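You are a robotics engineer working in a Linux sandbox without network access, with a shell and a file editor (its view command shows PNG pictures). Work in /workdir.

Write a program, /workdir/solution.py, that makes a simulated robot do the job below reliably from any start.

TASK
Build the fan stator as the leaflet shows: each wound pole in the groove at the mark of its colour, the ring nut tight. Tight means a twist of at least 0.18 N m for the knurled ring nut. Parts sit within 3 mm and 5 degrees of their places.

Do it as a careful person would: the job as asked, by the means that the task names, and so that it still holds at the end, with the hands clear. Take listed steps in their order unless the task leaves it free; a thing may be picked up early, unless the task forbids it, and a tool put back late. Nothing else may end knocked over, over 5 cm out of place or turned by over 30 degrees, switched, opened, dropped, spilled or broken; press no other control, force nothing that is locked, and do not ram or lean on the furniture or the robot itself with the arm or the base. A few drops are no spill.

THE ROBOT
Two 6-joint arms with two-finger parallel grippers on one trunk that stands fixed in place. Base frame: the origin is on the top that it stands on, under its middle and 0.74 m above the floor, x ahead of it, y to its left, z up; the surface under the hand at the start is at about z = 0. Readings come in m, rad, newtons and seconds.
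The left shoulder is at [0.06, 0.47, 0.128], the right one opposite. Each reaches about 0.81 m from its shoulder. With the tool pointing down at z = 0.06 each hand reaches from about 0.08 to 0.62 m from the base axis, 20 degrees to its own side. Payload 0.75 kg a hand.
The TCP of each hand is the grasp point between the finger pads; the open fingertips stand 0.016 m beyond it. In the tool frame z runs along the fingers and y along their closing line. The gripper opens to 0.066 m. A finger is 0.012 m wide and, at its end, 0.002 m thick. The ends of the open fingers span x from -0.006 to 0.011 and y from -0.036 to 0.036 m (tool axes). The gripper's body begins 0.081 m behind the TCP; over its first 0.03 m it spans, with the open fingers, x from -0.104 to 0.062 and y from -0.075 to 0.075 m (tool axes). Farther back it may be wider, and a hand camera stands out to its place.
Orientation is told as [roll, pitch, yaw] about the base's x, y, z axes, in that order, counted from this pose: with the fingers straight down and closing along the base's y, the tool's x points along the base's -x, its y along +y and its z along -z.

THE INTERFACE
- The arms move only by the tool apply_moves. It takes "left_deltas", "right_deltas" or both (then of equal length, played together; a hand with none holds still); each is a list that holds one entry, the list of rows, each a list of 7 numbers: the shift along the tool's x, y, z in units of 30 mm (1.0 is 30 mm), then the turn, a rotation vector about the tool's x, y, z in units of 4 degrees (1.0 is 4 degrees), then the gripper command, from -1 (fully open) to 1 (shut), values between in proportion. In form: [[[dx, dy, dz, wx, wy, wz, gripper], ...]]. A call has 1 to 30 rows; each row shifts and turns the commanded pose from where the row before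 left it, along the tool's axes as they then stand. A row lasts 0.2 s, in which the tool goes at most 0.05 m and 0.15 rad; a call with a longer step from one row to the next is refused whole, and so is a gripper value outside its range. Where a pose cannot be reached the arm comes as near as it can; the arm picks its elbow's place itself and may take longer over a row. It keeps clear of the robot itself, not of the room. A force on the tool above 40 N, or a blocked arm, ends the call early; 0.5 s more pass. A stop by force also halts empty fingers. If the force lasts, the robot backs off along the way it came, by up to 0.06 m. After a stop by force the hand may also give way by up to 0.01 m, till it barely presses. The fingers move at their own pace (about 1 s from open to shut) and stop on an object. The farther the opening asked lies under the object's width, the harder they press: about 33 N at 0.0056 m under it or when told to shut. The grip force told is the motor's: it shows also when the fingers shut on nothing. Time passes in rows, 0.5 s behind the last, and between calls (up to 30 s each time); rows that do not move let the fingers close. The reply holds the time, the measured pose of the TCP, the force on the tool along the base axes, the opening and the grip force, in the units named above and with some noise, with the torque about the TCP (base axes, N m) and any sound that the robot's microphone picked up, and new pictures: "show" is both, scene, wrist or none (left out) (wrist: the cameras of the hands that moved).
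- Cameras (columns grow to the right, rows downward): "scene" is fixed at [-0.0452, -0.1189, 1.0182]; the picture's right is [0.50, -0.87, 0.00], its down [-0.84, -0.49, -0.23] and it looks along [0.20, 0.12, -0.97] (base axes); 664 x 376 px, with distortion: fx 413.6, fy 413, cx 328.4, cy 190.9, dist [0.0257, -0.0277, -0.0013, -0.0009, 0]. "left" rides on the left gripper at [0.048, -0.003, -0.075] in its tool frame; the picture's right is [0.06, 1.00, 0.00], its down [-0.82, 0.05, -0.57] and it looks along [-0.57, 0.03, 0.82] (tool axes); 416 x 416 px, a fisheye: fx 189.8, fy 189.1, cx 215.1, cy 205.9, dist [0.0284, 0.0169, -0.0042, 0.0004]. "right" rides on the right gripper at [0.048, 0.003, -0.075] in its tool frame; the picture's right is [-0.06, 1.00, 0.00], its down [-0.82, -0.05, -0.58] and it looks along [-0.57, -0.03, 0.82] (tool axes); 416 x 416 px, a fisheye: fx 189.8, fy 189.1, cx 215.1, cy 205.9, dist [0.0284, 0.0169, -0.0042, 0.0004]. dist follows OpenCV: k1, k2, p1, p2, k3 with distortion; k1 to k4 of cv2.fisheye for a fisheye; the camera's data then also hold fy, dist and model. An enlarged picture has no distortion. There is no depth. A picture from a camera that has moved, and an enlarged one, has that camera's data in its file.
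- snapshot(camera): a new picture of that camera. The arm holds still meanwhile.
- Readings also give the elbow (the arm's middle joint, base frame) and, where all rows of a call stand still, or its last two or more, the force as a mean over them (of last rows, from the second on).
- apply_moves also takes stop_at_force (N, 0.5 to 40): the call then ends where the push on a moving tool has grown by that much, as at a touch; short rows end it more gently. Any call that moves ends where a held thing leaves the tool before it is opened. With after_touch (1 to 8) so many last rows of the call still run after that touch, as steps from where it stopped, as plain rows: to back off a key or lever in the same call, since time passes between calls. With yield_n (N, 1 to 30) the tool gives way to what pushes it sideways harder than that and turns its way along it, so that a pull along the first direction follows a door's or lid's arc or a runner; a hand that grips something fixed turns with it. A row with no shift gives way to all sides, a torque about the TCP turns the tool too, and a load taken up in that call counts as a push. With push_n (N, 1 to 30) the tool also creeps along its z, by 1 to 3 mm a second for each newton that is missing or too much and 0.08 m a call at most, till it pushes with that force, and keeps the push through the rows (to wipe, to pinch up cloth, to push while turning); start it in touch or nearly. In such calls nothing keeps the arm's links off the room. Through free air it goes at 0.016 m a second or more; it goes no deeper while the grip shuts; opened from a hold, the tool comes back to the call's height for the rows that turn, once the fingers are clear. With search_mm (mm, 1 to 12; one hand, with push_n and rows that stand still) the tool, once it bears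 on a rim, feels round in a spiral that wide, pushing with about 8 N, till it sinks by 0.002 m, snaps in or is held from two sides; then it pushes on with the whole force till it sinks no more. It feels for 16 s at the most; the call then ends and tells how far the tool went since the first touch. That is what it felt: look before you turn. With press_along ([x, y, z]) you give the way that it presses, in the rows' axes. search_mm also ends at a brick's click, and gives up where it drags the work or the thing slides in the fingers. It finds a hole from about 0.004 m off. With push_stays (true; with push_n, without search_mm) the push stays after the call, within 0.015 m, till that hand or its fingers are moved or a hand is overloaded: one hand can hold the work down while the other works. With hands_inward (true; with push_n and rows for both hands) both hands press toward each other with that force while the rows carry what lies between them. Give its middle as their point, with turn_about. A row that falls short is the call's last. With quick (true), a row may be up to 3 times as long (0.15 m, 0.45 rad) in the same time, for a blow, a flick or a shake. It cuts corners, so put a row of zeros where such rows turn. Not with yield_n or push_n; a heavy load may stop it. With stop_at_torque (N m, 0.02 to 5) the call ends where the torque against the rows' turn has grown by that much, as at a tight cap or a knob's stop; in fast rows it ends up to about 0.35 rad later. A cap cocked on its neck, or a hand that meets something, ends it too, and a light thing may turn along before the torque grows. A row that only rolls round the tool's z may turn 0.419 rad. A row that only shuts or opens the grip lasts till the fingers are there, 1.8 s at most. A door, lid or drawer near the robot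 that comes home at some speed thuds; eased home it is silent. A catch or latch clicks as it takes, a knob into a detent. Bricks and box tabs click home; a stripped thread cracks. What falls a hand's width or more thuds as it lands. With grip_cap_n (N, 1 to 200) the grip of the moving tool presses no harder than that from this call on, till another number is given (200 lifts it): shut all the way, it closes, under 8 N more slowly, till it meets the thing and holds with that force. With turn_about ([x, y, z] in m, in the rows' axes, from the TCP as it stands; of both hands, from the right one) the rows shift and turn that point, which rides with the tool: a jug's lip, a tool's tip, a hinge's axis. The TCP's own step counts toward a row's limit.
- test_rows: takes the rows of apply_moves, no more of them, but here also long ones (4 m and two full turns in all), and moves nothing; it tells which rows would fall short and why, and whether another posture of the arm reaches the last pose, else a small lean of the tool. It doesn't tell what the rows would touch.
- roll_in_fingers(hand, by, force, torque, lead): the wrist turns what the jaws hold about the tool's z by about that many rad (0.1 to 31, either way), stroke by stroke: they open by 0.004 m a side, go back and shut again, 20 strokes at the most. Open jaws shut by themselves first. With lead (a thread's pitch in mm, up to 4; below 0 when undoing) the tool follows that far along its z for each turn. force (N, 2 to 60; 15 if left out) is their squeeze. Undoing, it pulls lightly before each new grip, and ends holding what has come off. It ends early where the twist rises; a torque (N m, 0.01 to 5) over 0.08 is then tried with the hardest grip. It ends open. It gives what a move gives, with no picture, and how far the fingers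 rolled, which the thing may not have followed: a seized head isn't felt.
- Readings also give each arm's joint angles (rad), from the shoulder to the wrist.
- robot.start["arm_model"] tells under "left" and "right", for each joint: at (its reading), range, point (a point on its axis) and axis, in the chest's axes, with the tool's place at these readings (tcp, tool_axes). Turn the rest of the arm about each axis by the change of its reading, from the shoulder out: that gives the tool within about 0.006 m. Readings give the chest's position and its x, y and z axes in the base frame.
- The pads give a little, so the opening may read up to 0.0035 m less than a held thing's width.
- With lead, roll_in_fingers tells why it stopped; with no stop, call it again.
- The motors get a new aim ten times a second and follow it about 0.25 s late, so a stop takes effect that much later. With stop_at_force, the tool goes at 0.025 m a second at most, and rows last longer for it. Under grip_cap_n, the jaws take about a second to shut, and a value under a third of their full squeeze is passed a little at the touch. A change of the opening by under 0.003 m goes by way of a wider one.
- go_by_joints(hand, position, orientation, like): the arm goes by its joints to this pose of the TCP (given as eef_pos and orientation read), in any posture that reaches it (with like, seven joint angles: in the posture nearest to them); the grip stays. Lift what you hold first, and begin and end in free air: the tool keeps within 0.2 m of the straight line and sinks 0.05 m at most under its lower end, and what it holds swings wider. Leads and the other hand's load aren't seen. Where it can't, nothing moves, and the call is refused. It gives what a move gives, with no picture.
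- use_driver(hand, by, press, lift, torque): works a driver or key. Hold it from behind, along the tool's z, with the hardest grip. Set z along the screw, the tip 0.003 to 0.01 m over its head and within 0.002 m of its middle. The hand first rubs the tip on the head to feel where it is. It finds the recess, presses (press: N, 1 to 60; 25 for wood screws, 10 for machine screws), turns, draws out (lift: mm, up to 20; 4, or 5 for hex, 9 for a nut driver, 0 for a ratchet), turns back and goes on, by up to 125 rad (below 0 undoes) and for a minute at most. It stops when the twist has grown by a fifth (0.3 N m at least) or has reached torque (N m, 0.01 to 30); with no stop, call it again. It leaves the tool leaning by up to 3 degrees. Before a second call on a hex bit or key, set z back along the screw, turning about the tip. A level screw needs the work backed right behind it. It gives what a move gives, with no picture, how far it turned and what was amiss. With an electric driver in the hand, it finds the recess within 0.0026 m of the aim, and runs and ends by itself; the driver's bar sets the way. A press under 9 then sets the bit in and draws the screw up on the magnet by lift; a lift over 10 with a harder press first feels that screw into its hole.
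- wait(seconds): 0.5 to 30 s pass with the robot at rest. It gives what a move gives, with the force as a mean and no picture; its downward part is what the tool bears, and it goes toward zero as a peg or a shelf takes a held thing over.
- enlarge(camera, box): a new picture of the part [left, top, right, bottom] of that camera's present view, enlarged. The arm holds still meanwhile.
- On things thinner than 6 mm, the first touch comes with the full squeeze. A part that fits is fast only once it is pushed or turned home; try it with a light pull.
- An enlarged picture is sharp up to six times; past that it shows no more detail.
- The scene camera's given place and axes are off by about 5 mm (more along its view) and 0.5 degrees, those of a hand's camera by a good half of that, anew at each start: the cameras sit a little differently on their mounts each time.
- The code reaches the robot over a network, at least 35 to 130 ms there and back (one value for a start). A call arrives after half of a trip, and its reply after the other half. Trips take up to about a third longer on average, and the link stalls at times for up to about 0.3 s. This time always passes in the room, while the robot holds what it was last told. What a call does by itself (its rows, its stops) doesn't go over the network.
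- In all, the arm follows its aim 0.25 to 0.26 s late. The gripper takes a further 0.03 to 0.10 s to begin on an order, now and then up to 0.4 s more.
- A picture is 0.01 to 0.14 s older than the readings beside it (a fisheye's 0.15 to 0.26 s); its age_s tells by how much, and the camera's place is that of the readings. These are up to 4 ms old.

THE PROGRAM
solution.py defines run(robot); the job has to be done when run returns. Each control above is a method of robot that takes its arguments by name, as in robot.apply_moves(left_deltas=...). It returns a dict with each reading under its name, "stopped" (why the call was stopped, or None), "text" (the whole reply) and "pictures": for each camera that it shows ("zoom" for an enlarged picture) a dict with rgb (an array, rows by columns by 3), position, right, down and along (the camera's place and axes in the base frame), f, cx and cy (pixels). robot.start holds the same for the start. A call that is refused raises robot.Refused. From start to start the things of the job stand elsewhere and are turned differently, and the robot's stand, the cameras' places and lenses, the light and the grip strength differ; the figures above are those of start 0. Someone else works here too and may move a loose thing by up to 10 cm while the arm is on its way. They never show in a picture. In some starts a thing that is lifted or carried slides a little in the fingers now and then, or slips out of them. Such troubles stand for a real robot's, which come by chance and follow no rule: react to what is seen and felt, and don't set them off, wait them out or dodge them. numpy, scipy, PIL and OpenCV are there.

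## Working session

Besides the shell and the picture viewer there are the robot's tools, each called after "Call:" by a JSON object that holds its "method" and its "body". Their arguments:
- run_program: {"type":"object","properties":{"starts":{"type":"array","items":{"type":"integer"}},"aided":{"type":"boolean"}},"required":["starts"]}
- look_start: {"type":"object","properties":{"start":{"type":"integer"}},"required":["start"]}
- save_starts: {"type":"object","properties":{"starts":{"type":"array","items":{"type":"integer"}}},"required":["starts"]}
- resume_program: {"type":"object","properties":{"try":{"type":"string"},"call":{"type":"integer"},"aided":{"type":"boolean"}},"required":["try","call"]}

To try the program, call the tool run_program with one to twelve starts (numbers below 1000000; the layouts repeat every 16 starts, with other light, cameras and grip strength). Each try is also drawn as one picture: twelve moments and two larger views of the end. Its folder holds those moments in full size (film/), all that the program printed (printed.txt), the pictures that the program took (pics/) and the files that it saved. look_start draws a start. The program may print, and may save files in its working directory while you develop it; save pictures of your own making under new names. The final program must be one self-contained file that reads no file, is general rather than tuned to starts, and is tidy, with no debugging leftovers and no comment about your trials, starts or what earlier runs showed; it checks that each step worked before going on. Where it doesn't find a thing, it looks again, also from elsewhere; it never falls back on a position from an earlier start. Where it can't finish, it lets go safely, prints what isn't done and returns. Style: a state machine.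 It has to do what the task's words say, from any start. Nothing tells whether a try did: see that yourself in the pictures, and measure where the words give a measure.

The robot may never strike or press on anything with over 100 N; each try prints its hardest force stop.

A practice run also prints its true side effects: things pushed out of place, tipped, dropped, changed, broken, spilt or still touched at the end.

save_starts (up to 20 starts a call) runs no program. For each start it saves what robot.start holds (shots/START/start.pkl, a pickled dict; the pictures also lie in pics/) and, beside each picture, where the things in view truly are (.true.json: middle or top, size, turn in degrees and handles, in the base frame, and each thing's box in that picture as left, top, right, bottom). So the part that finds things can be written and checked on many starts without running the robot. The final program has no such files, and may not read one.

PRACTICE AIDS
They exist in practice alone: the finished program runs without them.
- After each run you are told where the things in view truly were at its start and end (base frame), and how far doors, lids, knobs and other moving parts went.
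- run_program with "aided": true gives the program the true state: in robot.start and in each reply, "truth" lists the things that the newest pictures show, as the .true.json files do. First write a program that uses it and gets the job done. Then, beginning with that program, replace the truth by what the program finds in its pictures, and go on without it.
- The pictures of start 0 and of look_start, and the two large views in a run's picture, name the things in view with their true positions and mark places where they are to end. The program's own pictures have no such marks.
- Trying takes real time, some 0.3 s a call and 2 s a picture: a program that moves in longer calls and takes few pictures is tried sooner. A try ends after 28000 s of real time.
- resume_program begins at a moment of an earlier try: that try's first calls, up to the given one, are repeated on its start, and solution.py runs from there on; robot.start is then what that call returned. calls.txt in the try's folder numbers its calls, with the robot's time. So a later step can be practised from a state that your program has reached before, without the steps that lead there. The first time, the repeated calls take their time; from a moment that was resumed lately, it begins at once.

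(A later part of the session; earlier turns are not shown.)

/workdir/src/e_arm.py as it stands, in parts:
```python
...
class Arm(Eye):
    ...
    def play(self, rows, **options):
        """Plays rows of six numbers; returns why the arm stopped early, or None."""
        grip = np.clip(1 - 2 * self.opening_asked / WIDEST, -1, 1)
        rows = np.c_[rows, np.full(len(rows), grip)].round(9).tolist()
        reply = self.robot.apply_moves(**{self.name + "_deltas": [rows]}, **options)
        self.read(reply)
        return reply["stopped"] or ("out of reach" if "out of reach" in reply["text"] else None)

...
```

Call:
{"method": "run_program", "body": {"starts": [204,205,206,207,208,209,210,211,212,213,214,215], "aided": false}}

```text
start 204: the program ran to its end; ended at 785 s after 503 calls; force stops 0; side effects: none; picture: runs/071_start204/film.png
truly, at the start (base frame, m): red wound pole middle [0.292, 0.216, 0.031], turned -49.0 degrees; yellow wound pole middle [0.048, 0.176, 0.023], turned 39.0 degrees; blue wound pole middle [0.224, -0.191, 0.031], turned -162.0 degrees; red wound pole middle [0.138, 0.149, 0.023], turned -125.0 degrees; yellow wound pole middle [0.361, -0.352, 0.023], turned 131.0 degrees; blue wound pole middle [0.331, 0.29, 0.031], turned -31.0 degrees; red wound pole middle [0.111, -0.111, 0.023], turned -30.0 degrees; yellow wound pole middle [0.289, 0.106, 0.031], turned 76.0 degrees; blue wound pole middle [0.129, 0.214, 0.023], turned 0.0 degrees; connection ring middle [0.33, -0.148, 0.013], turned -65.0 degrees; knurled ring nut middle [0.314, -0.234, 0.015], turned 130.0 degrees; stator hub stand middle [0.27, -0.01, 0.034], turned -90.0 degrees; stator leaflet middle [0.526, 0.008, 0.133], turned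 -101.0 degrees; pole board middle [0.27, 0.205, 0.004], turned -90.0 degrees; ring board middle [0.271, -0.207, 0.004], turned -88.0 degrees
truly, at the end (base frame, m): red wound pole middle [0.29, 0.023, 0.041], turned 60.0 degrees; yellow wound pole middle [0.239, -0.036, 0.041], turned -140.0 degrees; blue wound pole middle [0.263, -0.049, 0.041], turned -101.0 degrees; red wound pole middle [0.231, -0.011, 0.041], turned 180.0 degrees; yellow wound pole middle [0.307, -0.024, 0.041], turned -20.0 degrees; blue wound pole middle [0.307, 0.002, 0.041], turned 19.0 degrees; red wound pole middle [0.29, -0.045, 0.041], turned -60.0 degrees; yellow wound pole middle [0.263, 0.028, 0.041], turned 100.0 degrees; blue wound pole middle [0.239, 0.015, 0.041], turned 139.0 degrees; connection ring middle [0.27, -0.01, 0.048], turned 97.0 degrees; knurled ring nut middle [0.27, -0.011, 0.059], turned 62.0 degrees; ring board middle [0.271, -0.207, 0.004], turned -88.0 degrees; pole board middle [0.27, 0.205, 0.004], turned -90.0 degrees; flux tin middle [0.59, -0.59, 0.018], turned -78.0 degrees; varnish tin middle [0.64, 0.52, 0.06], turned -78.0 degrees; grease tin middle [0.66, -0.51, 0.03], turned -78.0 degrees
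The stator is built, and the ring nut is tight with 0.32 N m.

start 205: the program ran to its end; ended at 1576 s after 916 calls; force stops 0; side effects: none; picture: runs/071_start205/film.png
truly, at the start (base frame, m): red wound pole middle [0.345, 0.172, 0.031], turned -105.0 degrees; yellow wound pole middle [0.195, 0.26, 0.031], turned -30.0 degrees; blue wound pole middle [0.271, -0.336, 0.031], turned -6.0 degrees; red wound pole middle [0.176, 0.079, 0.012], turned -65.0 degrees; yellow wound pole middle [0.1, -0.325, 0.023], turned -131.0 degrees; blue wound pole middle [0.3, 0.315, 0.023], turned 124.0 degrees; red wound pole middle [0.201, -0.231, 0.031], turned 54.0 degrees; yellow wound pole middle [0.344, 0.102, 0.031], turned -84.0 degrees; blue wound pole middle [0.121, 0.141, 0.023], turned -129.0 degrees; connection ring middle [0.327, -0.243, 0.013], turned -19.0 degrees; knurled ring nut middle [0.355, -0.396, 0.012], turned 92.0 degrees; pole board middle [0.288, 0.179, 0.004], turned -83.0 degrees; ring board middle [0.28, -0.298, 0.004], turned -84.0 degrees; grease tin middle [0.66, -0.56, 0.03], turned -78.0 degrees; flux tin middle [0.59, -0.64, 0.018], turned -78.0 degrees; varnish tin middle [0.64, 0.47, 0.06], turned -78.0 degrees
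truly, at the end (base frame, m): red wound pole middle [0.23, -0.06, 0.041], turned 179.0 degrees; yellow wound pole middle [0.308, -0.074, 0.041], turned -20.0 degrees; blue wound pole middle [0.308, -0.047, 0.041], turned 20.0 degrees; red wound pole middle [0.29, -0.026, 0.041], turned 60.0 degrees; yellow wound pole middle [0.262, -0.021, 0.041], turned 102.0 degrees; blue wound pole middle [0.24, -0.035, 0.041], turned 140.0 degrees; red wound pole middle [0.29, -0.094, 0.041], turned -60.0 degrees; yellow wound pole middle [0.239, -0.085, 0.041], turned -140.0 degrees; blue wound pole middle [0.263, -0.099, 0.041], turned -100.0 degrees; connection ring middle [0.27, -0.06, 0.048], turned -149.0 degrees; knurled ring nut middle [0.27, -0.06, 0.059], turned 63.0 degrees; ring board middle [0.28, -0.298, 0.004], turned -84.0 degrees; pole board middle [0.288, 0.179, 0.004], turned -83.0 degrees; flux tin middle [0.59, -0.64, 0.018], turned -78.0 degrees; grease tin middle [0.66, -0.56, 0.03], turned -78.0 degrees; stator hub stand middle [0.27, -0.06, 0.034], turned -90.0 degrees
The left arm has no room to unfold and stays where it is.
An arm was held up: stopped in row 10 (right hand): the held thing left the tool; the commanded pose is now the measured one
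The red pole has slipped out of the fingers.
An arm was held up: stopped in row 10 (right hand): the held thing left the tool; the commanded pose is now the measured one
The connection ring has slipped out of the fingers.
The stator is built, and the ring nut is tight with 0.25 N m.

start 206: the program ran to its end; ended at 1521 s after 905 calls; force stops 0; side effects: none; picture: runs/071_start206/film.png
truly, at the start (base frame, m): red wound pole middle [0.242, 0.151, 0.031], turned -75.0 degrees; yellow wound pole middle [0.081, 0.319, 0.023], turned -37.0 degrees; blue wound pole middle [0.086, -0.277, 0.019], turned 87.0 degrees; red wound pole middle [0.158, 0.107, 0.031], turned -140.0 degrees; yellow wound pole middle [0.196, -0.3, 0.031], turned 98.0 degrees; blue wound pole middle [0.373, 0.318, 0.023], turned -12.0 degrees; red wound pole middle [0.064, -0.167, 0.023], turned 31.0 degrees; yellow wound pole middle [0.262, 0.067, 0.031], turned 75.0 degrees; blue wound pole middle [0.03, 0.182, 0.023], turned -118.0 degrees; connection ring middle [0.245, -0.229, 0.013], turned -74.0 degrees; knurled ring nut middle [0.257, -0.303, 0.015], turned 82.0 degrees; varnish tin middle [0.59, 0.47, 0.06], turned -78.0 degrees; ring board middle [0.22, -0.275, 0.004], turned -90.0 degrees; pole board middle [0.239, 0.155, 0.004], turned -99.0 degrees
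truly, at the end (base frame, m): red wound pole middle [0.24, -0.095, 0.041], turned -59.0 degrees; yellow wound pole middle [0.213, -0.022, 0.041], turned 100.0 degrees; blue wound pole middle [0.256, -0.047, 0.041], turned 21.0 degrees; red wound pole middle [0.18, -0.061, 0.041], turned 180.0 degrees; yellow wound pole middle [0.189, -0.087, 0.041], turned -140.0 degrees; blue wound pole middle [0.213, -0.1, 0.041], turned -100.0 degrees; red wound pole middle [0.239, -0.027, 0.041], turned 60.0 degrees; yellow wound pole middle [0.257, -0.075, 0.041], turned -20.0 degrees; blue wound pole middle [0.189, -0.035, 0.041], turned 139.0 degrees; connection ring middle [0.22, -0.061, 0.048], turned -73.0 degrees; knurled ring nut middle [0.22, -0.061, 0.059], turned -114.0 degrees; ring board middle [0.22, -0.275, 0.004], turned -90.0 degrees; varnish tin middle [0.59, 0.47, 0.06], turned -78.0 degrees; grease tin middle [0.61, -0.56, 0.03], turned -78.0 degrees; flux tin middle [0.54, -0.64, 0.018], turned -78.0 degrees; pole board middle [0.239, 0.155, 0.004], turned -99.0 degrees
The left arm has no room to unfold and stays where it is.
An arm was held up: stopped in row 10 (right hand): the held thing left the tool; the commanded pose is now the measured one
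The red pole has slipped out of the fingers.
The yellow pole has slipped out of the fingers.
The stator is built, and the ring nut is tight with 0.30 N m.

start 207: the program ran to its end; ended at 1104 s after 680 calls; force stops 0; side effects: none; picture: runs/071_start207/film.png
truly, at the start (base frame, m): red wound pole middle [0.359, 0.193, 0.026], turned -172.0 degrees; yellow wound pole middle [0.302, 0.311, 0.031], turned -88.0 degrees; blue wound pole middle [0.13, -0.217, 0.023], turned -26.0 degrees; red wound pole middle [0.223, 0.145, 0.031], turned -15.0 degrees; yellow wound pole middle [0.197, -0.247, 0.031], turned -79.0 degrees; blue wound pole middle [0.476, 0.28, 0.023], turned -43.0 degrees; red wound pole middle [0.191, -0.131, 0.031], turned -70.0 degrees; yellow wound pole middle [0.291, 0.117, 0.031], turned 31.0 degrees; blue wound pole middle [0.227, 0.273, 0.031], turned 18.0 degrees; connection ring middle [0.33, -0.184, 0.013], turned 55.0 degrees; knurled ring nut middle [0.323, -0.304, 0.015], turned 168.0 degrees; stator hub stand middle [0.27, -0.01, 0.034], turned -90.0 degrees; stator leaflet middle [0.538, -0.014, 0.133], turned -98.0 degrees; ring board middle [0.277, -0.21, 0.004], turned -87.0 degrees; pole board middle [0.264, 0.221, 0.004], turned -111.0 degrees; grease tin middle [0.66, -0.51, 0.03], turned -78.0 degrees
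truly, at the end (base frame, m): red wound pole middle [0.29, 0.022, 0.041], turned 60.0 degrees; yellow wound pole middle [0.24, -0.038, 0.041], turned -138.0 degrees; blue wound pole middle [0.263, -0.05, 0.041], turned -100.0 degrees; red wound pole middle [0.231, -0.012, 0.041], turned 180.0 degrees; yellow wound pole middle [0.263, 0.028, 0.041], turned 100.0 degrees; blue wound pole middle [0.307, 0.001, 0.041], turned 20.0 degrees; red wound pole middle [0.29, -0.046, 0.041], turned -60.0 degrees; yellow wound pole middle [0.307, -0.025, 0.041], turned -19.0 degrees; blue wound pole middle [0.24, 0.014, 0.041], turned 139.0 degrees; connection ring middle [0.27, -0.012, 0.048], turned 174.0 degrees; knurled ring nut middle [0.27, -0.012, 0.059], turned -62.0 degrees; pole board middle [0.264, 0.221, 0.004], turned -111.0 degrees; ring board middle [0.277, -0.21, 0.004], turned -87.0 degrees; varnish tin middle [0.64, 0.52, 0.06], turned -78.0 degrees; flux tin middle [0.59, -0.59, 0.018], turned -78.0 degrees; grease tin middle [0.66, -0.51, 0.03], turned -78.0 degrees
The yellow pole has slipped out of the fingers.
The yellow pole has slipped out of the fingers.
An arm was held up: stopped in row 10 (right hand): the held thing left the tool; the commanded pose is now the measured one
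The blue pole has slipped out of the fingers.
An arm was held up: stopped in row 11 (right hand): the held thing left the tool; the commanded pose is now the measured one
The blue pole has slipped out of the fingers.
The stator is built, and the ring nut is tight with 0.29 N m.

start 208: the program ran to its end; ended at 1051 s after 648 calls; force stops 0; side effects: none; picture: runs/071_start208/film.png
truly, at the start (base frame, m): red wound pole middle [0.272, 0.266, 0.031], turned 179.0 degrees; yellow wound pole middle [0.098, 0.335, 0.012], turned 88.0 degrees; blue wound pole middle [0.146, -0.185, 0.031], turned -11.0 degrees; red wound pole middle [0.175, 0.122, 0.023], turned -91.0 degrees; yellow wound pole middle [0.228, -0.345, 0.023], turned -160.0 degrees; blue wound pole middle [0.27, 0.354, 0.031], turned 3.0 degrees; red wound pole middle [0.112, -0.08, 0.019], turned -129.0 degrees; yellow wound pole middle [0.283, 0.128, 0.015], turned 3.0 degrees; blue wound pole middle [0.22, 0.239, 0.031], turned 9.0 degrees; connection ring middle [0.282, -0.102, 0.013], turned -109.0 degrees; knurled ring nut middle [0.287, -0.289, 0.013], turned -158.0 degrees; stator hub stand middle [0.22, 0.04, 0.034], turned -90.0 degrees; stator leaflet middle [0.48, 0.044, 0.133], turned -88.0 degrees; ring board middle [0.232, -0.181, 0.004], turned -92.0 degrees; pole board middle [0.228, 0.264, 0.004], turned -87.0 degrees
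truly, at the end (base frame, m): red wound pole middle [0.239, 0.074, 0.041], turned 60.0 degrees; yellow wound pole middle [0.213, 0.078, 0.041], turned 100.0 degrees; blue wound pole middle [0.19, 0.066, 0.041], turned 139.0 degrees; red wound pole middle [0.18, 0.04, 0.041], turned -179.0 degrees; yellow wound pole middle [0.257, 0.027, 0.041], turned -19.0 degrees; blue wound pole middle [0.257, 0.053, 0.041], turned 19.0 degrees; red wound pole middle [0.24, 0.006, 0.041], turned -60.0 degrees; yellow wound pole middle [0.189, 0.014, 0.041], turned -140.0 degrees; blue wound pole middle [0.213, 0.001, 0.041], turned -100.0 degrees; connection ring middle [0.22, 0.04, 0.048], turned 11.0 degrees; knurled ring nut middle [0.22, 0.04, 0.059], turned 165.0 degrees; pole board middle [0.227, 0.264, 0.004], turned -87.0 degrees; flux tin middle [0.54, -0.54, 0.018], turned -78.0 degrees; grease tin middle [0.61, -0.46, 0.03], turned -78.0 degrees; ring board middle [0.232, -0.181, 0.004], turned -92.0 degrees; varnish tin middle [0.59, 0.57, 0.06], turned -78.0 degrees
The stator is built, and the ring nut is tight with 0.29 N m.

start 209: the program ran to its end; ended at 1598 s after 1012 calls; force stops 0; side effects: none; picture: runs/071_start209/film.png
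truly, at the start (base frame, m): red wound pole middle [0.338, 0.292, 0.025], turned -178.0 degrees; yellow wound pole middle [0.186, 0.365, 0.031], turned -89.0 degrees; blue wound pole middle [0.091, -0.156, 0.023], turned 48.0 degrees; red wound pole middle [0.142, 0.129, 0.019], turned -19.0 degrees; yellow wound pole middle [0.164, -0.342, 0.023], turned 75.0 degrees; blue wound pole middle [0.361, 0.4, 0.023], turned 140.0 degrees; red wound pole middle [0.138, -0.043, 0.012], turned 15.0 degrees; yellow wound pole middle [0.316, 0.222, 0.031], turned 80.0 degrees; blue wound pole middle [0.222, 0.262, 0.031], turned 109.0 degrees; connection ring middle [0.278, -0.14, 0.013], turned -7.0 degrees; knurled ring nut middle [0.276, -0.207, 0.015], turned -166.0 degrees; stator leaflet middle [0.474, 0.031, 0.133], turned -83.0 degrees; stator hub stand middle [0.22, 0.04, 0.034], turned -90.0 degrees; ring board middle [0.22, -0.175, 0.004], turned -90.0 degrees; pole board middle [0.233, 0.266, 0.004], turned -91.0 degrees
truly, at the end (base frame, m): red wound pole middle [0.181, 0.039, 0.041], turned -179.0 degrees; yellow wound pole middle [0.258, 0.026, 0.041], turned -20.0 degrees; blue wound pole middle [0.19, 0.065, 0.041], turned 140.0 degrees; red wound pole middle [0.24, 0.006, 0.041], turned -61.0 degrees; yellow wound pole middle [0.19, 0.015, 0.041], turned -140.0 degrees; blue wound pole middle [0.213, 0.0, 0.041], turned -100.0 degrees; red wound pole middle [0.24, 0.074, 0.041], turned 60.0 degrees; yellow wound pole middle [0.214, 0.079, 0.041], turned 100.0 degrees; blue wound pole middle [0.257, 0.053, 0.041], turned 20.0 degrees; connection ring middle [0.22, 0.04, 0.048], turned -95.0 degrees; knurled ring nut middle [0.22, 0.04, 0.059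], turned -168.0 degrees; pole board middle [0.233, 0.266, 0.004], turned -91.0 degrees; flux tin middle [0.54, -0.54, 0.018], turned -78.0 degrees; varnish tin middle [0.59, 0.57, 0.06], turned -78.0 degrees; grease tin middle [0.61, -0.46, 0.03], turned -78.0 degrees; ring board middle [0.22, -0.175, 0.004], turned -90.0 degrees
An arm was held up: stopped in row 22 (right hand): the held thing left the tool; the commanded pose is now the measured one
The ring nut has slipped out of the fingers.
The thread has not caught the ring nut.
The stator is built, and the ring nut is tight with 0.30 N m.

start 210: the program ran to its end; ended at 858 s after 572 calls; force stops 0; side effects: none; picture: runs/071_start210/film.png
truly, at the start (base frame, m): red wound pole middle [0.207, 0.312, 0.031], turned -87.0 degrees; yellow wound pole middle [0.032, 0.337, 0.023], turned 40.0 degrees; blue wound pole middle [0.123, -0.154, 0.023], turned 100.0 degrees; red wound pole middle [0.101, 0.198, 0.019], turned -116.0 degrees; yellow wound pole middle [0.172, -0.257, 0.031], turned 168.0 degrees; blue wound pole middle [0.308, 0.418, 0.023], turned 78.0 degrees; red wound pole middle [0.069, 0.103, 0.023], turned -116.0 degrees; yellow wound pole middle [0.248, 0.25, 0.031], turned -83.0 degrees; blue wound pole middle [0.1, 0.277, 0.023], turned -162.0 degrees; connection ring middle [0.259, -0.184, 0.013], turned -85.0 degrees; knurled ring nut middle [0.255, -0.254, 0.015], turned -100.0 degrees; stator leaflet middle [0.481, 0.055, 0.133], turned -86.0 degrees; pole board middle [0.22, 0.255, 0.004], turned -90.0 degrees; flux tin middle [0.54, -0.54, 0.018], turned -78.0 degrees; stator hub stand middle [0.22, 0.04, 0.034], turned -90.0 degrees; grease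 tin middle [0.61, -0.46, 0.03], turned -78.0 degrees
truly, at the end (base frame, m): red wound pole middle [0.24, 0.003, 0.041], turned -60.0 degrees; yellow wound pole middle [0.213, 0.077, 0.041], turned 100.0 degrees; blue wound pole middle [0.189, 0.064, 0.041], turned 140.0 degrees; red wound pole middle [0.181, 0.038, 0.041], turned 180.0 degrees; yellow wound pole middle [0.257, 0.024, 0.041], turned -20.0 degrees; blue wound pole middle [0.258, 0.052, 0.041], turned 20.0 degrees; red wound pole middle [0.24, 0.072, 0.041], turned 60.0 degrees; yellow wound pole middle [0.19, 0.013, 0.041], turned -140.0 degrees; blue wound pole middle [0.213, -0.001, 0.041], turned -100.0 degrees; connection ring middle [0.22, 0.038, 0.048], turned -117.0 degrees; knurled ring nut middle [0.22, 0.038, 0.059], turned -61.0 degrees; pole board middle [0.22, 0.255, 0.004], turned -90.0 degrees; flux tin middle [0.54, -0.54, 0.018], turned -78.0 degrees; ring board middle [0.226, -0.2, 0.004], turned -100.0 degrees; varnish tin middle [0.59, 0.57, 0.06], turned -78.0 degrees; grease tin middle [0.61, -0.46, 0.03], turned -78.0 degrees
The stator is built, and the ring nut is tight with 0.27 N m.

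start 211: the program ran to its end; ended at 1179 s after 735 calls; force stops 0; side effects: none; picture: runs/071_start211/film.png
truly, at the start (base frame, m): red wound pole middle [0.286, 0.217, 0.031], turned 76.0 degrees; yellow wound pole middle [0.157, 0.277, 0.012], turned -74.0 degrees; blue wound pole middle [0.057, -0.14, 0.023], turned -64.0 degrees; red wound pole middle [0.135, 0.093, 0.023], turned 158.0 degrees; yellow wound pole middle [0.037, -0.315, 0.023], turned 52.0 degrees; blue wound pole middle [0.274, 0.32, 0.031], turned 131.0 degrees; red wound pole middle [0.233, -0.216, 0.031], turned -118.0 degrees; yellow wound pole middle [0.3, 0.123, 0.031], turned 45.0 degrees; blue wound pole middle [0.146, 0.173, 0.023], turned -58.0 degrees; connection ring middle [0.32, -0.223, 0.013], turned 140.0 degrees; knurled ring nut middle [0.208, -0.393, 0.007], turned -149.0 degrees; varnish tin middle [0.64, 0.52, 0.06], turned -78.0 degrees; ring board middle [0.27, -0.225, 0.004], turned -90.0 degrees; flux tin middle [0.59, -0.59, 0.018], turned -78.0 degrees; grease tin middle [0.66, -0.51, 0.03], turned -78.0 degrees; pole board middle [0.281, 0.224, 0.004], turned -97.0 degrees
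truly, at the end (base frame, m): red wound pole middle [0.29, 0.024, 0.041], turned 60.0 degrees; yellow wound pole middle [0.263, 0.028, 0.041], turned 100.0 degrees; blue wound pole middle [0.263, -0.05, 0.041], turned -100.0 degrees; red wound pole middle [0.289, -0.045, 0.041], turned -60.0 degrees; yellow wound pole middle [0.307, -0.024, 0.041], turned -21.0 degrees; blue wound pole middle [0.24, 0.015, 0.041], turned 139.0 degrees; red wound pole middle [0.23, -0.01, 0.041], turned 180.0 degrees; yellow wound pole middle [0.24, -0.036, 0.041], turned -140.0 degrees; blue wound pole middle [0.307, 0.002, 0.041], turned 20.0 degrees; connection ring middle [0.27, -0.011, 0.048], turned 106.0 degrees; knurled ring nut middle [0.27, -0.011, 0.059], turned 32.0 degrees; ring board middle [0.27, -0.225, 0.004], turned -90.0 degrees; pole board middle [0.281, 0.224, 0.004], turned -97.0 degrees; varnish tin middle [0.64, 0.52, 0.06], turned -78.0 degrees; flux tin middle [0.59, -0.59, 0.018], turned -78.0 degrees; grease tin middle [0.66, -0.51, 0.03], turned -78.0 degrees
An arm was held up: stopped in row 10 (left hand): the held thing left the tool; the commanded pose is now the measured one
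The red pole has slipped out of the fingers.
The red pole has slipped out of the fingers.
An arm was held up: stopped in row 8 (left hand): the held thing left the tool; the commanded pose is now the measured one
The blue pole has slipped out of the fingers.
An arm was held up: out of reach
The stator is built, and the ring nut is tight with 0.30 N m.

start 212: the program ran to its end; ended at 1106 s after 691 calls; force stops 0; side effects: none; picture: runs/071_start212/film.png
truly, at the start (base frame, m): red wound pole middle [0.326, 0.213, 0.031], turned 179.0 degrees; yellow wound pole middle [0.107, 0.282, 0.023], turned 120.0 degrees; blue wound pole middle [0.257, -0.236, 0.031], turned -64.0 degrees; red wound pole middle [0.272, 0.073, 0.018], turned 20.0 degrees; yellow wound pole middle [0.036, -0.177, 0.023], turned -98.0 degrees; blue wound pole middle [0.322, 0.279, 0.031], turned -175.0 degrees; red wound pole middle [0.171, -0.133, 0.012], turned -136.0 degrees; yellow wound pole middle [0.33, 0.148, 0.031], turned -174.0 degrees; blue wound pole middle [0.096, 0.065, 0.023], turned -71.0 degrees; connection ring middle [0.319, -0.165, 0.013], turned -123.0 degrees; knurled ring nut middle [0.299, -0.31, 0.015], turned -29.0 degrees; stator hub stand middle [0.27, -0.01, 0.034], turned -90.0 degrees; stator leaflet middle [0.524, 0.01, 0.133], turned -92.0 degrees; pole board middle [0.282, 0.211, 0.004], turned -87.0 degrees; ring board middle [0.28, -0.235, 0.004], turned -95.0 degrees
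truly, at the end (base frame, m): red wound pole middle [0.29, 0.023, 0.041], turned 60.0 degrees; yellow wound pole middle [0.307, -0.025, 0.041], turned -20.0 degrees; blue wound pole middle [0.24, 0.015, 0.041], turned 139.0 degrees; red wound pole middle [0.289, -0.045, 0.041], turned -60.0 degrees; yellow wound pole middle [0.263, 0.029, 0.041], turned 99.0 degrees; blue wound pole middle [0.307, 0.002, 0.041], turned 20.0 degrees; red wound pole middle [0.23, -0.011, 0.041], turned 180.0 degrees; yellow wound pole middle [0.24, -0.037, 0.041], turned -139.0 degrees; blue wound pole middle [0.262, -0.05, 0.041], turned -100.0 degrees; connection ring middle [0.27, -0.012, 0.048], turned -95.0 degrees; knurled ring nut middle [0.27, -0.011, 0.059], turned 106.0 degrees; ring board middle [0.28, -0.235, 0.004], turned -95.0 degrees; pole board middle [0.282, 0.211, 0.004], turned -87.0 degrees; varnish tin middle [0.64, 0.52, 0.06], turned -78.0 degrees; flux tin middle [0.59, -0.59, 0.018], turned -78.0 degrees; grease tin middle [0.66, -0.51, 0.03], turned -78.0 degrees
The stator is built, and the ring nut is tight with 0.29 N m.

start 213: the program ran to its end; ended at 934 s after 574 calls; force stops 0; side effects: none; picture: runs/071_start213/film.png
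truly, at the start (base frame, m): red wound pole middle [0.296, 0.339, 0.031], turned -87.0 degrees; yellow wound pole middle [0.252, 0.42, 0.031], turned -170.0 degrees; blue wound pole middle [0.099, -0.153, 0.023], turned 31.0 degrees; red wound pole middle [0.123, 0.179, 0.023], turned -46.0 degrees; yellow wound pole middle [0.125, -0.265, 0.023], turned 151.0 degrees; blue wound pole middle [0.355, 0.451, 0.012], turned -174.0 degrees; red wound pole middle [0.151, -0.013, 0.023], turned 110.0 degrees; yellow wound pole middle [0.309, 0.248, 0.031], turned 173.0 degrees; blue wound pole middle [0.237, 0.327, 0.031], turned 171.0 degrees; connection ring middle [0.256, -0.029, 0.013], turned -75.0 degrees; knurled ring nut middle [0.287, -0.186, 0.015], turned -1.0 degrees; ring board middle [0.264, -0.128, 0.004], turned -86.0 degrees; stator leaflet middle [0.53, 0.076, 0.133], turned -81.0 degrees; stator hub stand middle [0.27, 0.09, 0.034], turned -90.0 degrees; pole board middle [0.276, 0.32, 0.004], turned -100.0 degrees
truly, at the end (base frame, m): red wound pole middle [0.289, 0.125, 0.041], turned 60.0 degrees; yellow wound pole middle [0.263, 0.129, 0.041], turned 100.0 degrees; blue wound pole middle [0.262, 0.051, 0.041], turned -100.0 degrees; red wound pole middle [0.23, 0.09, 0.041], turned 180.0 degrees; yellow wound pole middle [0.239, 0.066, 0.041], turned -141.0 degrees; blue wound pole middle [0.239, 0.116, 0.041], turned 140.0 degrees; red wound pole middle [0.289, 0.057, 0.041], turned -60.0 degrees; yellow wound pole middle [0.307, 0.077, 0.041], turned -21.0 degrees; blue wound pole middle [0.307, 0.103, 0.041], turned 19.0 degrees; connection ring middle [0.27, 0.09, 0.048], turned -47.0 degrees; knurled ring nut middle [0.27, 0.091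, 0.059], turned -17.0 degrees; pole board middle [0.276, 0.32, 0.004], turned -100.0 degrees; flux tin middle [0.59, -0.49, 0.018], turned -78.0 degrees; ring board middle [0.264, -0.128, 0.004], turned -86.0 degrees; grease tin middle [0.66, -0.41, 0.03], turned -78.0 degrees; stator hub stand middle [0.27, 0.091, 0.034], turned -90.0 degrees
The stator is built, and the ring nut is tight with 0.36 N m.

start 214: the program ran to its end; ended at 1020 s after 662 calls; force stops 0; side effects: none; picture: runs/071_start214/film.png
truly, at the start (base frame, m): red wound pole middle [0.348, 0.205, 0.031], turned 26.0 degrees; yellow wound pole middle [0.231, 0.294, 0.031], turned 125.0 degrees; blue wound pole middle [0.276, -0.26, 0.031], turned 74.0 degrees; red wound pole middle [0.161, 0.085, 0.023], turned -86.0 degrees; yellow wound pole middle [0.163, -0.271, 0.023], turned -85.0 degrees; blue wound pole middle [0.406, 0.267, 0.023], turned 24.0 degrees; red wound pole middle [0.215, -0.138, 0.031], turned 171.0 degrees; yellow wound pole middle [0.292, 0.109, 0.031], turned -51.0 degrees; blue wound pole middle [0.231, 0.205, 0.031], turned -179.0 degrees; connection ring middle [0.317, -0.149, 0.013], turned -144.0 degrees; knurled ring nut middle [0.355, -0.255, 0.015], turned 41.0 degrees; stator hub stand middle [0.27, -0.01, 0.034], turned -90.0 degrees; stator leaflet middle [0.5, -0.01, 0.133], turned -90.0 degrees; ring board middle [0.281, -0.222, 0.004], turned -75.0 degrees; pole board middle [0.27, 0.205, 0.004], turned -90.0 degrees
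truly, at the end (base frame, m): red wound pole middle [0.289, 0.024, 0.041], turned 62.0 degrees; yellow wound pole middle [0.263, 0.029, 0.041], turned 100.0 degrees; blue wound pole middle [0.306, 0.003, 0.041], turned 21.0 degrees; red wound pole middle [0.23, -0.011, 0.041], turned -179.0 degrees; yellow wound pole middle [0.307, -0.024, 0.041], turned -19.0 degrees; blue wound pole middle [0.262, -0.049, 0.041], turned -100.0 degrees; red wound pole middle [0.29, -0.044, 0.041], turned -59.0 degrees; yellow wound pole middle [0.24, -0.036, 0.041], turned -140.0 degrees; blue wound pole middle [0.239, 0.015, 0.041], turned 140.0 degrees; connection ring middle [0.27, -0.01, 0.048], turned 125.0 degrees; knurled ring nut middle [0.27, -0.01, 0.059], turned 151.0 degrees; ring board middle [0.281, -0.222, 0.004], turned -75.0 degrees; pole board middle [0.27, 0.205, 0.004], turned -90.0 degrees; varnish tin middle [0.64, 0.52, 0.06], turned -78.0 degrees; flux tin middle [0.59, -0.59, 0.018], turned -78.0 degrees; grease tin middle [0.66, -0.51, 0.03], turned -78.0 degrees
The stator is built, and the ring nut is tight with 0.26 N m.

start 215: the program ran to its end; ended at 1071 s after 681 calls; force stops 0; side effects: none; picture: runs/071_start215/film.png
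truly, at the start (base frame, m): red wound pole middle [0.314, 0.228, 0.031], turned 169.0 degrees; yellow wound pole middle [0.161, 0.328, 0.012], turned -121.0 degrees; blue wound pole middle [0.214, -0.23, 0.031], turned 108.0 degrees; red wound pole middle [0.21, 0.21, 0.031], turned -70.0 degrees; yellow wound pole middle [0.229, -0.398, 0.019], turned 167.0 degrees; blue wound pole middle [0.273, 0.35, 0.026], turned -114.0 degrees; red wound pole middle [0.058, -0.092, 0.023], turned -122.0 degrees; yellow wound pole middle [0.272, 0.166, 0.031], turned 141.0 degrees; blue wound pole middle [0.098, 0.213, 0.023], turned -35.0 degrees; connection ring middle [0.321, -0.186, 0.013], turned 40.0 degrees; knurled ring nut middle [0.311, -0.269, 0.015], turned -87.0 degrees; stator leaflet middle [0.491, -0.005, 0.133], turned -90.0 degrees; stator hub stand middle [0.27, -0.01, 0.034], turned -90.0 degrees; ring board middle [0.276, -0.255, 0.004], turned -87.0 degrees; pole board middle [0.269, 0.233, 0.004], turned -97.0 degrees
truly, at the end (base frame, m): red wound pole middle [0.231, -0.01, 0.041], turned -179.0 degrees; yellow wound pole middle [0.239, -0.035, 0.041], turned -141.0 degrees; blue wound pole middle [0.263, -0.049, 0.041], turned -100.0 degrees; red wound pole middle [0.289, 0.024, 0.041], turned 60.0 degrees; yellow wound pole middle [0.307, -0.023, 0.041], turned -19.0 degrees; blue wound pole middle [0.307, 0.003, 0.041], turned 20.0 degrees; red wound pole middle [0.29, -0.044, 0.041], turned -60.0 degrees; yellow wound pole middle [0.263, 0.029, 0.041], turned 100.0 degrees; blue wound pole middle [0.24, 0.015, 0.041], turned 141.0 degrees; connection ring middle [0.27, -0.011, 0.048], turned 8.0 degrees; knurled ring nut middle [0.27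, -0.01, 0.059], turned 131.0 degrees; ring board middle [0.276, -0.255, 0.004], turned -87.0 degrees; pole board middle [0.269, 0.233, 0.004], turned -97.0 degrees; varnish tin middle [0.64, 0.52, 0.06], turned -78.0 degrees; flux tin middle [0.59, -0.59, 0.018], turned -78.0 degrees; grease tin middle [0.66, -0.51, 0.03], turned -78.0 degrees
An arm was held up: stopped in row 10 (left hand): the held thing left the tool; the commanded pose is now the measured one
The yellow pole has slipped out of the fingers.
An arm was held up: stopped in row 18 (right hand): the held thing left the tool; the commanded pose is now the measured one
The yellow pole has slipped out of the fingers.
An arm was held up: stopped in row 8 (right hand): the held thing left the tool; the commanded pose is now the measured one
The yellow pole has slipped out of the fingers.
The stator is built, and the ring nut is tight with 0.22 N m.
```

```bash
cd /workdir; for d in runs/06[2378]_start* runs/070_start*; do [ -f $d/log.txt ] || continue; g=$(grep "play.*grip_cap_n': 200" $d/log.txt | awk '{print $NF}' | sort -n | tail -1); t=$(grep -o "tight with [0-9.]*" $d/log.txt | awk '{print $3}'); f=$(grep "play.*stop_at_torque': 0.12} \[\]" $d/log.txt | sed -E 's/.* T ([-0-9.]+) .*/\1/' | tr '\n' ' '); n=$(grep -c "STATE tighten" $d/log.txt); echo "$g $t goes=$n $(basename $d) free: $f"; done | sort -n
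```

```text
20.8 0.22 goes=2 063_start59 free: 0.03 0.03 0.0 0.02 0.05 0.03 0.08 
21.3 0.27 goes=2 062_start42 free: 0.04 -0.01 0.01 0.05 0.03 0.02 0.06 
22.7 0.24 goes=2 067_start60 free: 0.03 0.01 0.02 0.07 0.04 0.06 0.03 
22.7 0.25 goes=2 070_start114 free: 0.02 0.05 0.03 0.03 0.04 0.03 
24.3  goes=0 062_start46 free: 
24.5 0.28 goes=2 062_start47 free: 0.02 0.05 -0.01 0.05 0.06 0.08 0.02 
25.4  goes=0 067_start78 free: 
25.6  goes=0 068_start78 free: 
25.6 0.31 goes=2 070_start125 free: 0.04 0.02 0.02 0.02 0.03 0.03 0.04 
26.4  goes=0 062_start45 free: 
26.7 0.31 goes=2 063_start57 free: 0.03 0.07 0.03 0.07 0.0 0.05 
27.4 0.28 goes=2 070_start142 free: 0.03 0.05 0.04 0.07 0.02 0.0 0.01 
28.3 0.31 goes=1 070_start157 free: 0.04 0.02 0.05 0.03 0.01 0.02 0.04 
29.6 0.32 goes=1 063_start50 free: 0.02 0.03 0.03 0.05 -0.02 0.04 
30.4  goes=0 067_start77 free: 
30.5 0.30 goes=1 068_start77 free: 0.04 0.04 0.07 0.04 0.07 
30.6 0.32 goes=1 067_start63 free: 0.03 0.01 -0.01 0.09 0.05 0.02 0.03 0.12 
30.8 0.32 goes=1 070_start112 free: 0.08 0.05 0.0 0.05 0.06 0.02 0.06 
32.6 0.30 goes=1 070_start117 free: 0.03 0.02 0.03 0.03 0.0 0.05 
33.2 0.30 goes=1 063_start58 free: 0.07 0.04 -0.01 0.03 0.02 0.05 
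33.2 0.30 goes=1 070_start115 free: 0.04 0.05 0.03 0.06 0.0 0.06 0.06 
33.3  goes=0 067_start62 free: 
33.3  goes=1 062_start44 free: 0.04 0.05 0.04 0.04 -0.01 0.03 
33.3 0.29 goes=1 063_start52 free: 0.03 0.06 0.04 0.05 0.02 0.04 0.0 
33.3 0.29 goes=1 063_start54 free: 0.01 0.04 0.02 0.03 0.01 0.03 
33.3 0.29 goes=1 070_start113 free: 0.01 0.04 0.04 0.0 0.02 0.05 
33.4  goes=0 067_start61 free: 
33.4  goes=0 070_start141 free: 
33.4 0.31 goes=1 068_start62 free: 
33.4 0.32 goes=1 063_start53 free: 0.04 0.06 0.04 0.04 0.03 -0.01 
33.4 0.33 goes=1 070_start126 free: 0.01 0.04 0.01 0.0 0.04 0.04 0.01 
33.5  goes=0 067_start93 free: 
33.5 0.30 goes=1 070_start158 free: 0.06 0.03 0.06 0.03 0.02 0.02 
33.5 0.31 goes=1 063_start48 free: 0.02 0.05 0.03 0.03 0.04 0.04 0.03 
33.5 0.32 goes=1 063_start55 free: 0.03 0.02 0.02 0.02 0.04 0.03 0.06 
33.6  goes=0 067_start94 free: 
33.6 0.29 goes=1 062_start43 free: 0.04 0.06 0.01 0.05 0.02 0.02 
33.6 0.29 goes=1 063_start49 free: 0.04 0.01 0.02 0.07 0.05 
33.6 0.30 goes=1 063_start56 free: 0.04 0.02 0.03 0.0 0.03 0.06 0.09 
33.6 0.31 goes=2 070_start116 free: 0.05 0.02 0.05 0.02 0.04 0.03 0.03 
33.6 0.38 goes=1 068_start61 free: 0.01 0.06 0.04 0.06 0.02 0.02 0.07 
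33.7 0.32 goes=1 068_start94 free: 
33.7 0.33 goes=1 063_start51 free: 0.03 0.05 0.03 0.01 0.01 0.03 
33.7 0.33 goes=1 068_start93 free: 0.07 0.04 0.02 0.03 0.03 0.05 
```

```bash
cd /workdir && awk '/STATE tighten/{f=1} f' runs/063_start59/log.txt | cut -c1-170 | head -90; tail -45 runs/071_start215/calls.txt | tr '\n' ';' | sed 's/apply_moves/m/g'
```

```text
[673 t1043] STATE tighten real 1323
[674 t1044]   play right {} [] tool [217.7 38.9 57.7] op 0.0357 T -0.03 G 0.1
[675 t1045]   play right {} [] tool [218.2 40.7 57.5] op 0.0357 T 0.0 G 0.1
[675 t1045]   close_in err [-0.4 -0.9 -0.5] [0.3 -0.2 -0.1]
[676 t1046]   play right {'grip_cap_n': 200} [] tool [216.8 39.7 57.8] op 0.0269 T 0.06 G 20.0
[677 t1047]   play right {} [] tool [216.8 39.8 57.8] op 0.0269 T 0.13 G 19.9
[678 t1048]   play right {} [] tool [216.8 39.7 57.8] op 0.0269 T 0.16 G 19.6
[679 t1049]   play right {} [] tool [216.7 39.8 57.8] op 0.0269 T 0.16 G 19.8
[680 t1050]   play right {} [] tool [216.5 39.9 57.8] op 0.0269 T 0.18 G 19.4
[681 t1050]   play right {} [] tool [216.4 39.8 58.0] op 0.0269 T 0.24 G 20.4
[682 t1051]   play right {} [] tool [216.1 40.1 58.0] op 0.0269 T 0.13 G 20.0
[683 t1052]   play right {} [] tool [216.1 40.5 57.9] op 0.0269 T 0.14 G 20.4
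[684 t1053]   play right {} [] tool [215.8 40.8 57.7] op 0.0269 T 0.09 G 19.7
[685 t1054]   play right {} [] tool [215.7 40.8 57.8] op 0.0269 T 0.16 G 19.6
[686 t1054]   play right {} [] tool [215.7 40.8 57.7] op 0.0269 T 0.14 G 20.0
[687 t1055]   play right {} [] tool [215.7 40.8 57.7] op 0.0269 T 0.12 G 20.0
[688 t1056]   play right {} [] tool [215.8 40.8 57.7] op 0.0269 T 0.14 G 19.4
[689 t1057]   play right {} [] tool [215.7 40.8 57.7] op 0.0269 T 0.13 G 20.1
[690 t1058]   play right {} [] tool [215.5 40.8 57.7] op 0.0269 T 0.12 G 20.0
[691 t1058]   play right {} [] tool [215.5 40.8 57.7] op 0.0269 T 0.18 G 20.1
[692 t1059]   play right {} [] tool [215.5 40.8 57.7] op 0.0269 T 0.21 G 20.2
[693 t1060]   play right {} [] tool [215.4 41.0 57.7] op 0.0269 T 0.22 G 19.5
[694 t1061]   play right {} [] tool [215.4 41.0 57.7] op 0.0269 T 0.27 G 20.2
[695 t1063]   play right {'stop_at_torque': 0.29} [] tool [215.7 41.5 57.5] op 0.0269 T 0.21 G 19.8
[696 t1064] STATE screw real 1368
[699 t1068]   track hub True 0.47 [216.3 41.1 -0.2]
[700 t1068]   height ring nut 1.0 0.73 true-err [-4 1 1] tilt 0
[702 t1071]   close_in err [1.0 0.2 0.9] [0.0 0.1 0.2]
[703 t1073]   play right {'grip_cap_n': 18} [] tool [218.8 44.4 56.3] op 0.0272 T -0.02 G 16.9
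[704 t1074]   play right {'stop_at_torque': 0.12} ['stopped in row 3 (right hand): the torque grew by the amount asked; the commanded pose is now the measured one'] tool 
[705 t1075] STATE tighten real 1389
[706 t1076]   play right {} [] tool [219.6 44.4 56.8] op 0.0357 T -0.01 G 0.0
[707 t1077]   play right {} [] tool [218.2 38.9 53.2] op 0.0357 T 0.01 G 0.0
[708 t1078]   play right {} [] tool [219.6 43.4 57.0] op 0.0357 T 0.0 G 0.1
[708 t1078]   close_in err [1.4 0.2 -0.6] [0.1 0.1 0.3]
[709 t1079]   play right {'grip_cap_n': 200} [] tool [219.9 44.1 57.4] op 0.0269 T -0.03 G 19.7
[710 t1080]   play right {} [] tool [220.0 44.0 57.5] op 0.0269 T 0.19 G 20.0
[711 t1081]   play right {} [] tool [220.1 43.9 57.6] op 0.0269 T 0.18 G 20.0
[712 t1082]   play right {} [] tool [220.3 43.8 57.8] op 0.0269 T 0.19 G 19.6
[713 t1083]   play right {} [] tool [220.6 43.9 58.0] op 0.0269 T 0.2 G 19.7
[714 t1083]   play right {} [] tool [221.0 44.0 57.8] op 0.0269 T 0.2 G 19.9
[715 t1084]   play right {} [] tool [221.4 44.0 57.9] op 0.0269 T 0.14 G 19.6
[716 t1085]   play right {} [] tool [221.5 43.7 58.3] op 0.0269 T 0.08 G 19.7
[717 t1086]   play right {} [] tool [221.9 43.6 58.4] op 0.0269 T 0.09 G 19.8
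[718 t1087]   play right {} [] tool [222.2 43.6 58.5] op 0.0265 T 0.09 G 19.6
[719 t1087]   play right {} [] tool [222.4 43.4 58.5] op 0.0269 T 0.1 G 20.2
[720 t1088]   play right {} [] tool [222.5 43.3 58.6] op 0.0269 T 0.15 G 19.7
[721 t1089]   play right {} [] tool [222.6 43.2 58.8] op 0.0269 T 0.14 G 20.3
[722 t1090]   play right {} [] tool [222.6 43.0 58.9] op 0.0269 T 0.11 G 19.9
[723 t1091]   play right {} [] tool [222.6 42.8 59.0] op 0.0269 T 0.19 G 19.9
[724 t1092]   play right {} [] tool [222.7 42.6 59.1] op 0.0269 T 0.11 G 19.9
[725 t1092]   play right {} [] tool [222.9 42.5 59.2] op 0.0265 T 0.15 G 19.8
[726 t1093]   play right {} [] tool [223.6 42.5 59.2] op 0.0262 T 0.05 G 20.4
[728 t1095]   play right {} [] tool [224.0 42.3 59.2] op 0.0422 T -0.01 G 0.2
[729 t1097]   play right {} [] tool [223.3 42.0 81.3] op 0.0422 T -0.02 G 0.0
[730 t1099]   play right {} [] tool [224.0 41.7 122.0] op 0.0422 T -0.03 G 0.0
[730 t1099] STATE inspect real 1432
[732 t1101]   track hub True 0.43 [216.2 40.9 -0.3]
[733 t1101]   track red pole True 0.41 [235.6 75.1 39.5] up [0.01 -0.00 1.00] true-err [-4 1 -2] tilt 0
[734 t1101]   height connection ring 0.0 0.67 true-err [-4 1 -0] tilt 0
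[735 t1101]   height ring nut 1.3 0.81 true-err [-4 1 2] tilt 0
[736 t1101]   track red pole True 0.57 [176.3 39.8 39.3] up [-0.00 -0.00 1.00] true-err [-5 1 -2] tilt 0
[737 t1101]   track yellow pole True 0.49 [208.6 79.0 40.1] up [0.01 0.00 1.00] true-err [-4 -0 -1] tilt 0
[738 t1101]   track blue pole True 0.54 [209.0 1.0 39.8] up [0.00 0.00 1.00] true-err [-4 1 -1] tilt 0
[739 t1101]   track blue pole True 0.50 [252.9 53.7 40.6] up [0.01 0.00 1.00] true-err [-4 1 -0] tilt 0
[740 t1101]   track yellow pole True 0.56 [186.2 14.8 40.0] up [0.01 0.00 1.00] true-err [-4 1 -1] tilt 0
[741 t1101]   track yellow pole True 0.47 [253.2 27.5 40.4] up [0.01 0.01 1.00] true-err [-4 2 -1] tilt 0
[742 t1101]   track blue pole True 0.61 [185.4 65.4 38.8] up [-0.00 -0.00 1.00] true-err [-5 0 -2] tilt 0
[743 t1101]   track red pole True 0.47 [236.4 5.6 38.9] up [0.01 0.00 1.00] true-err [-4 1 -2] tilt 0
[743 t1101]   SEATINGS [('red', [-1.5], [-0.7]), ('con', [0.0], [0.0]), ('rin', [1.3], [0.0]), ('red', [-0.7], [1.1]), ('yel', [-0.6], [0.3]), ('blu', [-0.1], [-1.3]), ('
[743 t1101]   route right 3 cpu 0.1
[744 t1110] PRINT The stator is built, and the ring nut is tight with 0.22 N m.
[744 t1110] END real 1453
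637 1029.8 s m;638 1031.2 s m;639 1032.5 s m;640 1033.3 s go_by_joints;641 1034.3 s m;642 1035.5 s m;643 1036.7 s m;644 1037.7 s m;645 1038.5 s m;646 1039.2 s m;647 1040.0 s m;648 1040.8 s m;649 1041.6 s m;650 1042.4 s m;651 1043.2 s m;652 1044.0 s m;653 1044.8 s m;654 1045.6 s m;655 1046.4 s m;656 1047.2 s m;657 1048.0 s m;658 1048.8 s m;659 1049.6 s m;660 1050.4 s m;661 1051.2 s m;662 1052.0 s m;663 1054.4 s m;664 1055.2 s go_by_joints;665 1056.2 s m;666 1058.0 s m;667 1060.2 s m;668 1062.1 s m;669 1062.2 s enlarge;670 1063.0 s enlarge;671 1063.5 s enlarge;672 1063.8 s enlarge;673 1064.3 s enlarge;674 1064.7 s enlarge;675 1065.1 s enlarge;676 1065.5 s enlarge;677 1065.9 s enlarge;678 1066.4 s enlarge;679 1066.6 s enlarge;680 1067.0 s enlarge;681 1070.9 s m;
```

```bash
cd /workdir && cmp solution.py keep/sol_071.py && echo same && wc -l solution.py && python -m py_compile solution.py && echo compiles && grep -nE "open\(|pickle|truth|imwrite|np\.load|np\.save|/workdir|TODO|start [0-9]" solution.py | head -20; sed -n 1,60p solution.py
```

```text
same
2491 solution.py
compiles
"""Builds the fan stator in the leaflet's order: red, yellow and blue poles, the connection ring, the ring nut.

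The class Job is the state machine. Its main line is

    find_hub -> clear_arms -> calibrate -> survey
    for each part: choose -> approach -> grasp -> carry -> align -> lower -> release -> check_seat
    for the nut, after lower: start_nut -> screw -> tighten -> inspect

A part that lies on its side, or that the fitting hand can't reach, first goes by set_down to a stand on the bench;
one beyond the reach of all hands is drawn in by rake. Where a check fails, the states lose, put_aside, lift_off,
straighten, refind_hub and recover lead back to the main line, and give_up ends the job safely.

All poses are measured by laying the parts' shapes over enlarged pictures of the hand cameras.
"""
import collections
import contextlib
import functools
import itertools

import cv2
import numpy as np
from scipy.optimize import least_squares
from scipy.spatial import ConvexHull
from scipy.spatial.transform import Rotation

MM = 0.001
DEG = np.pi / 180
X, Y, Z = np.eye(3)
TOOL_DOWN = np.diag([-1.0, 1.0, -1.0])


# ---------------------------------------------------------------- poses

def turn(vector):
    return cv2.Rodrigues(np.asarray(vector, float))[0]


def turn_vector(matrix):
    return Rotation.from_matrix(matrix).as_rotvec()


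def pose(rotation=np.eye(3), position=(0, 0, 0)):
    out = np.eye(4)
    out[:3, :3], out[:3, 3] = rotation, position
    return out


def shift(vector):
    return pose(position=vector)


def inverse(frame):
    return pose(frame[:3, :3].T, -frame[:3, :3].T @ frame[:3, 3])


def apply(frame, points):
    return np.asarray(points) @ frame[:3, :3].T + frame[:3, 3]


def nudged(frame, step, pivot=(0, 0, 0)):
```

```bash
cd /workdir && ls && ls -d */ | head -50 && grep -n "def tighten\|def screw\|TWIST\|twist" solution.py | head -60
```

```text
__pycache__
dev
keep
pics
runs
shots
solution.py
src
start0
__pycache__/
dev/
keep/
pics/
runs/
shots/
src/
start0/
1368:        """For each of these fitted parts that shows, its height over its seat and its twist in the groove."""
1862:TIGHT_TWIST, AMPLE_TWIST, WRIST_FRICTION = 0.18, 0.29, 0.05
1883:        self.nut_heights, self.nut_twists = [], []
2284:        """Whether the nut has an ample twist, a good one after two goes, or has had all its goes."""
2285:        goes, twist = len(self.nut_twists), max(self.nut_twists, default=0)
2286:        return twist > AMPLE_TWIST or goes > 1 and twist > TIGHT_TWIST + 0.03 or goes > 4
2342:    def screw(self):
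2371:    def tighten(self):
2372:        """Grips afresh and hard, and turns in small steps till the wrist feels the twist or the pads slip."""
2373:        arm, twist = self.move.arm, 0.0
2384:            twist = max(twist, arm.torque[2] - WRIST_FRICTION)
2385:            if twist > AMPLE_TWIST:
2388:            arm.roll(0.4, 0.05, stop_at_torque=AMPLE_TWIST)
2390:        if twist > 0.12:
2391:            self.nut_twists.append(twist)
2410:        twists = {part: twist for part, (height, twist) in misfits.items() if part.shape is POLE and height < 4 * MM}
2411:        for part, twist in twists.items():
2412:            if abs(twist) > MOST_SKEW and self.inspections < 9:
2415:                    untwist = nudged(np.eye(4), np.r_[0, 0, 0, -twist * Z], DOVETAIL)
2416:                    self.move = move._replace(grasp=move.grasp._replace(frame=untwist @ move.grasp.frame))
2420:                if part not in twists and len(twists) > 5:
2427:        if max(self.nut_twists) < TIGHT_TWIST:
2428:            print(f"Not done: the fingers slip on the ring nut at {max(self.nut_twists):.2f} N m.")
2430:            print(f"The stator is built, and the ring nut is tight with {max(self.nut_twists):.2f} N m.")
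2434:        """Squares a pole that is twisted in its groove, by closing the fingers on it where it should be."""
2482:        if max(self.nut_twists, default=0) < TIGHT_TWIST:
```

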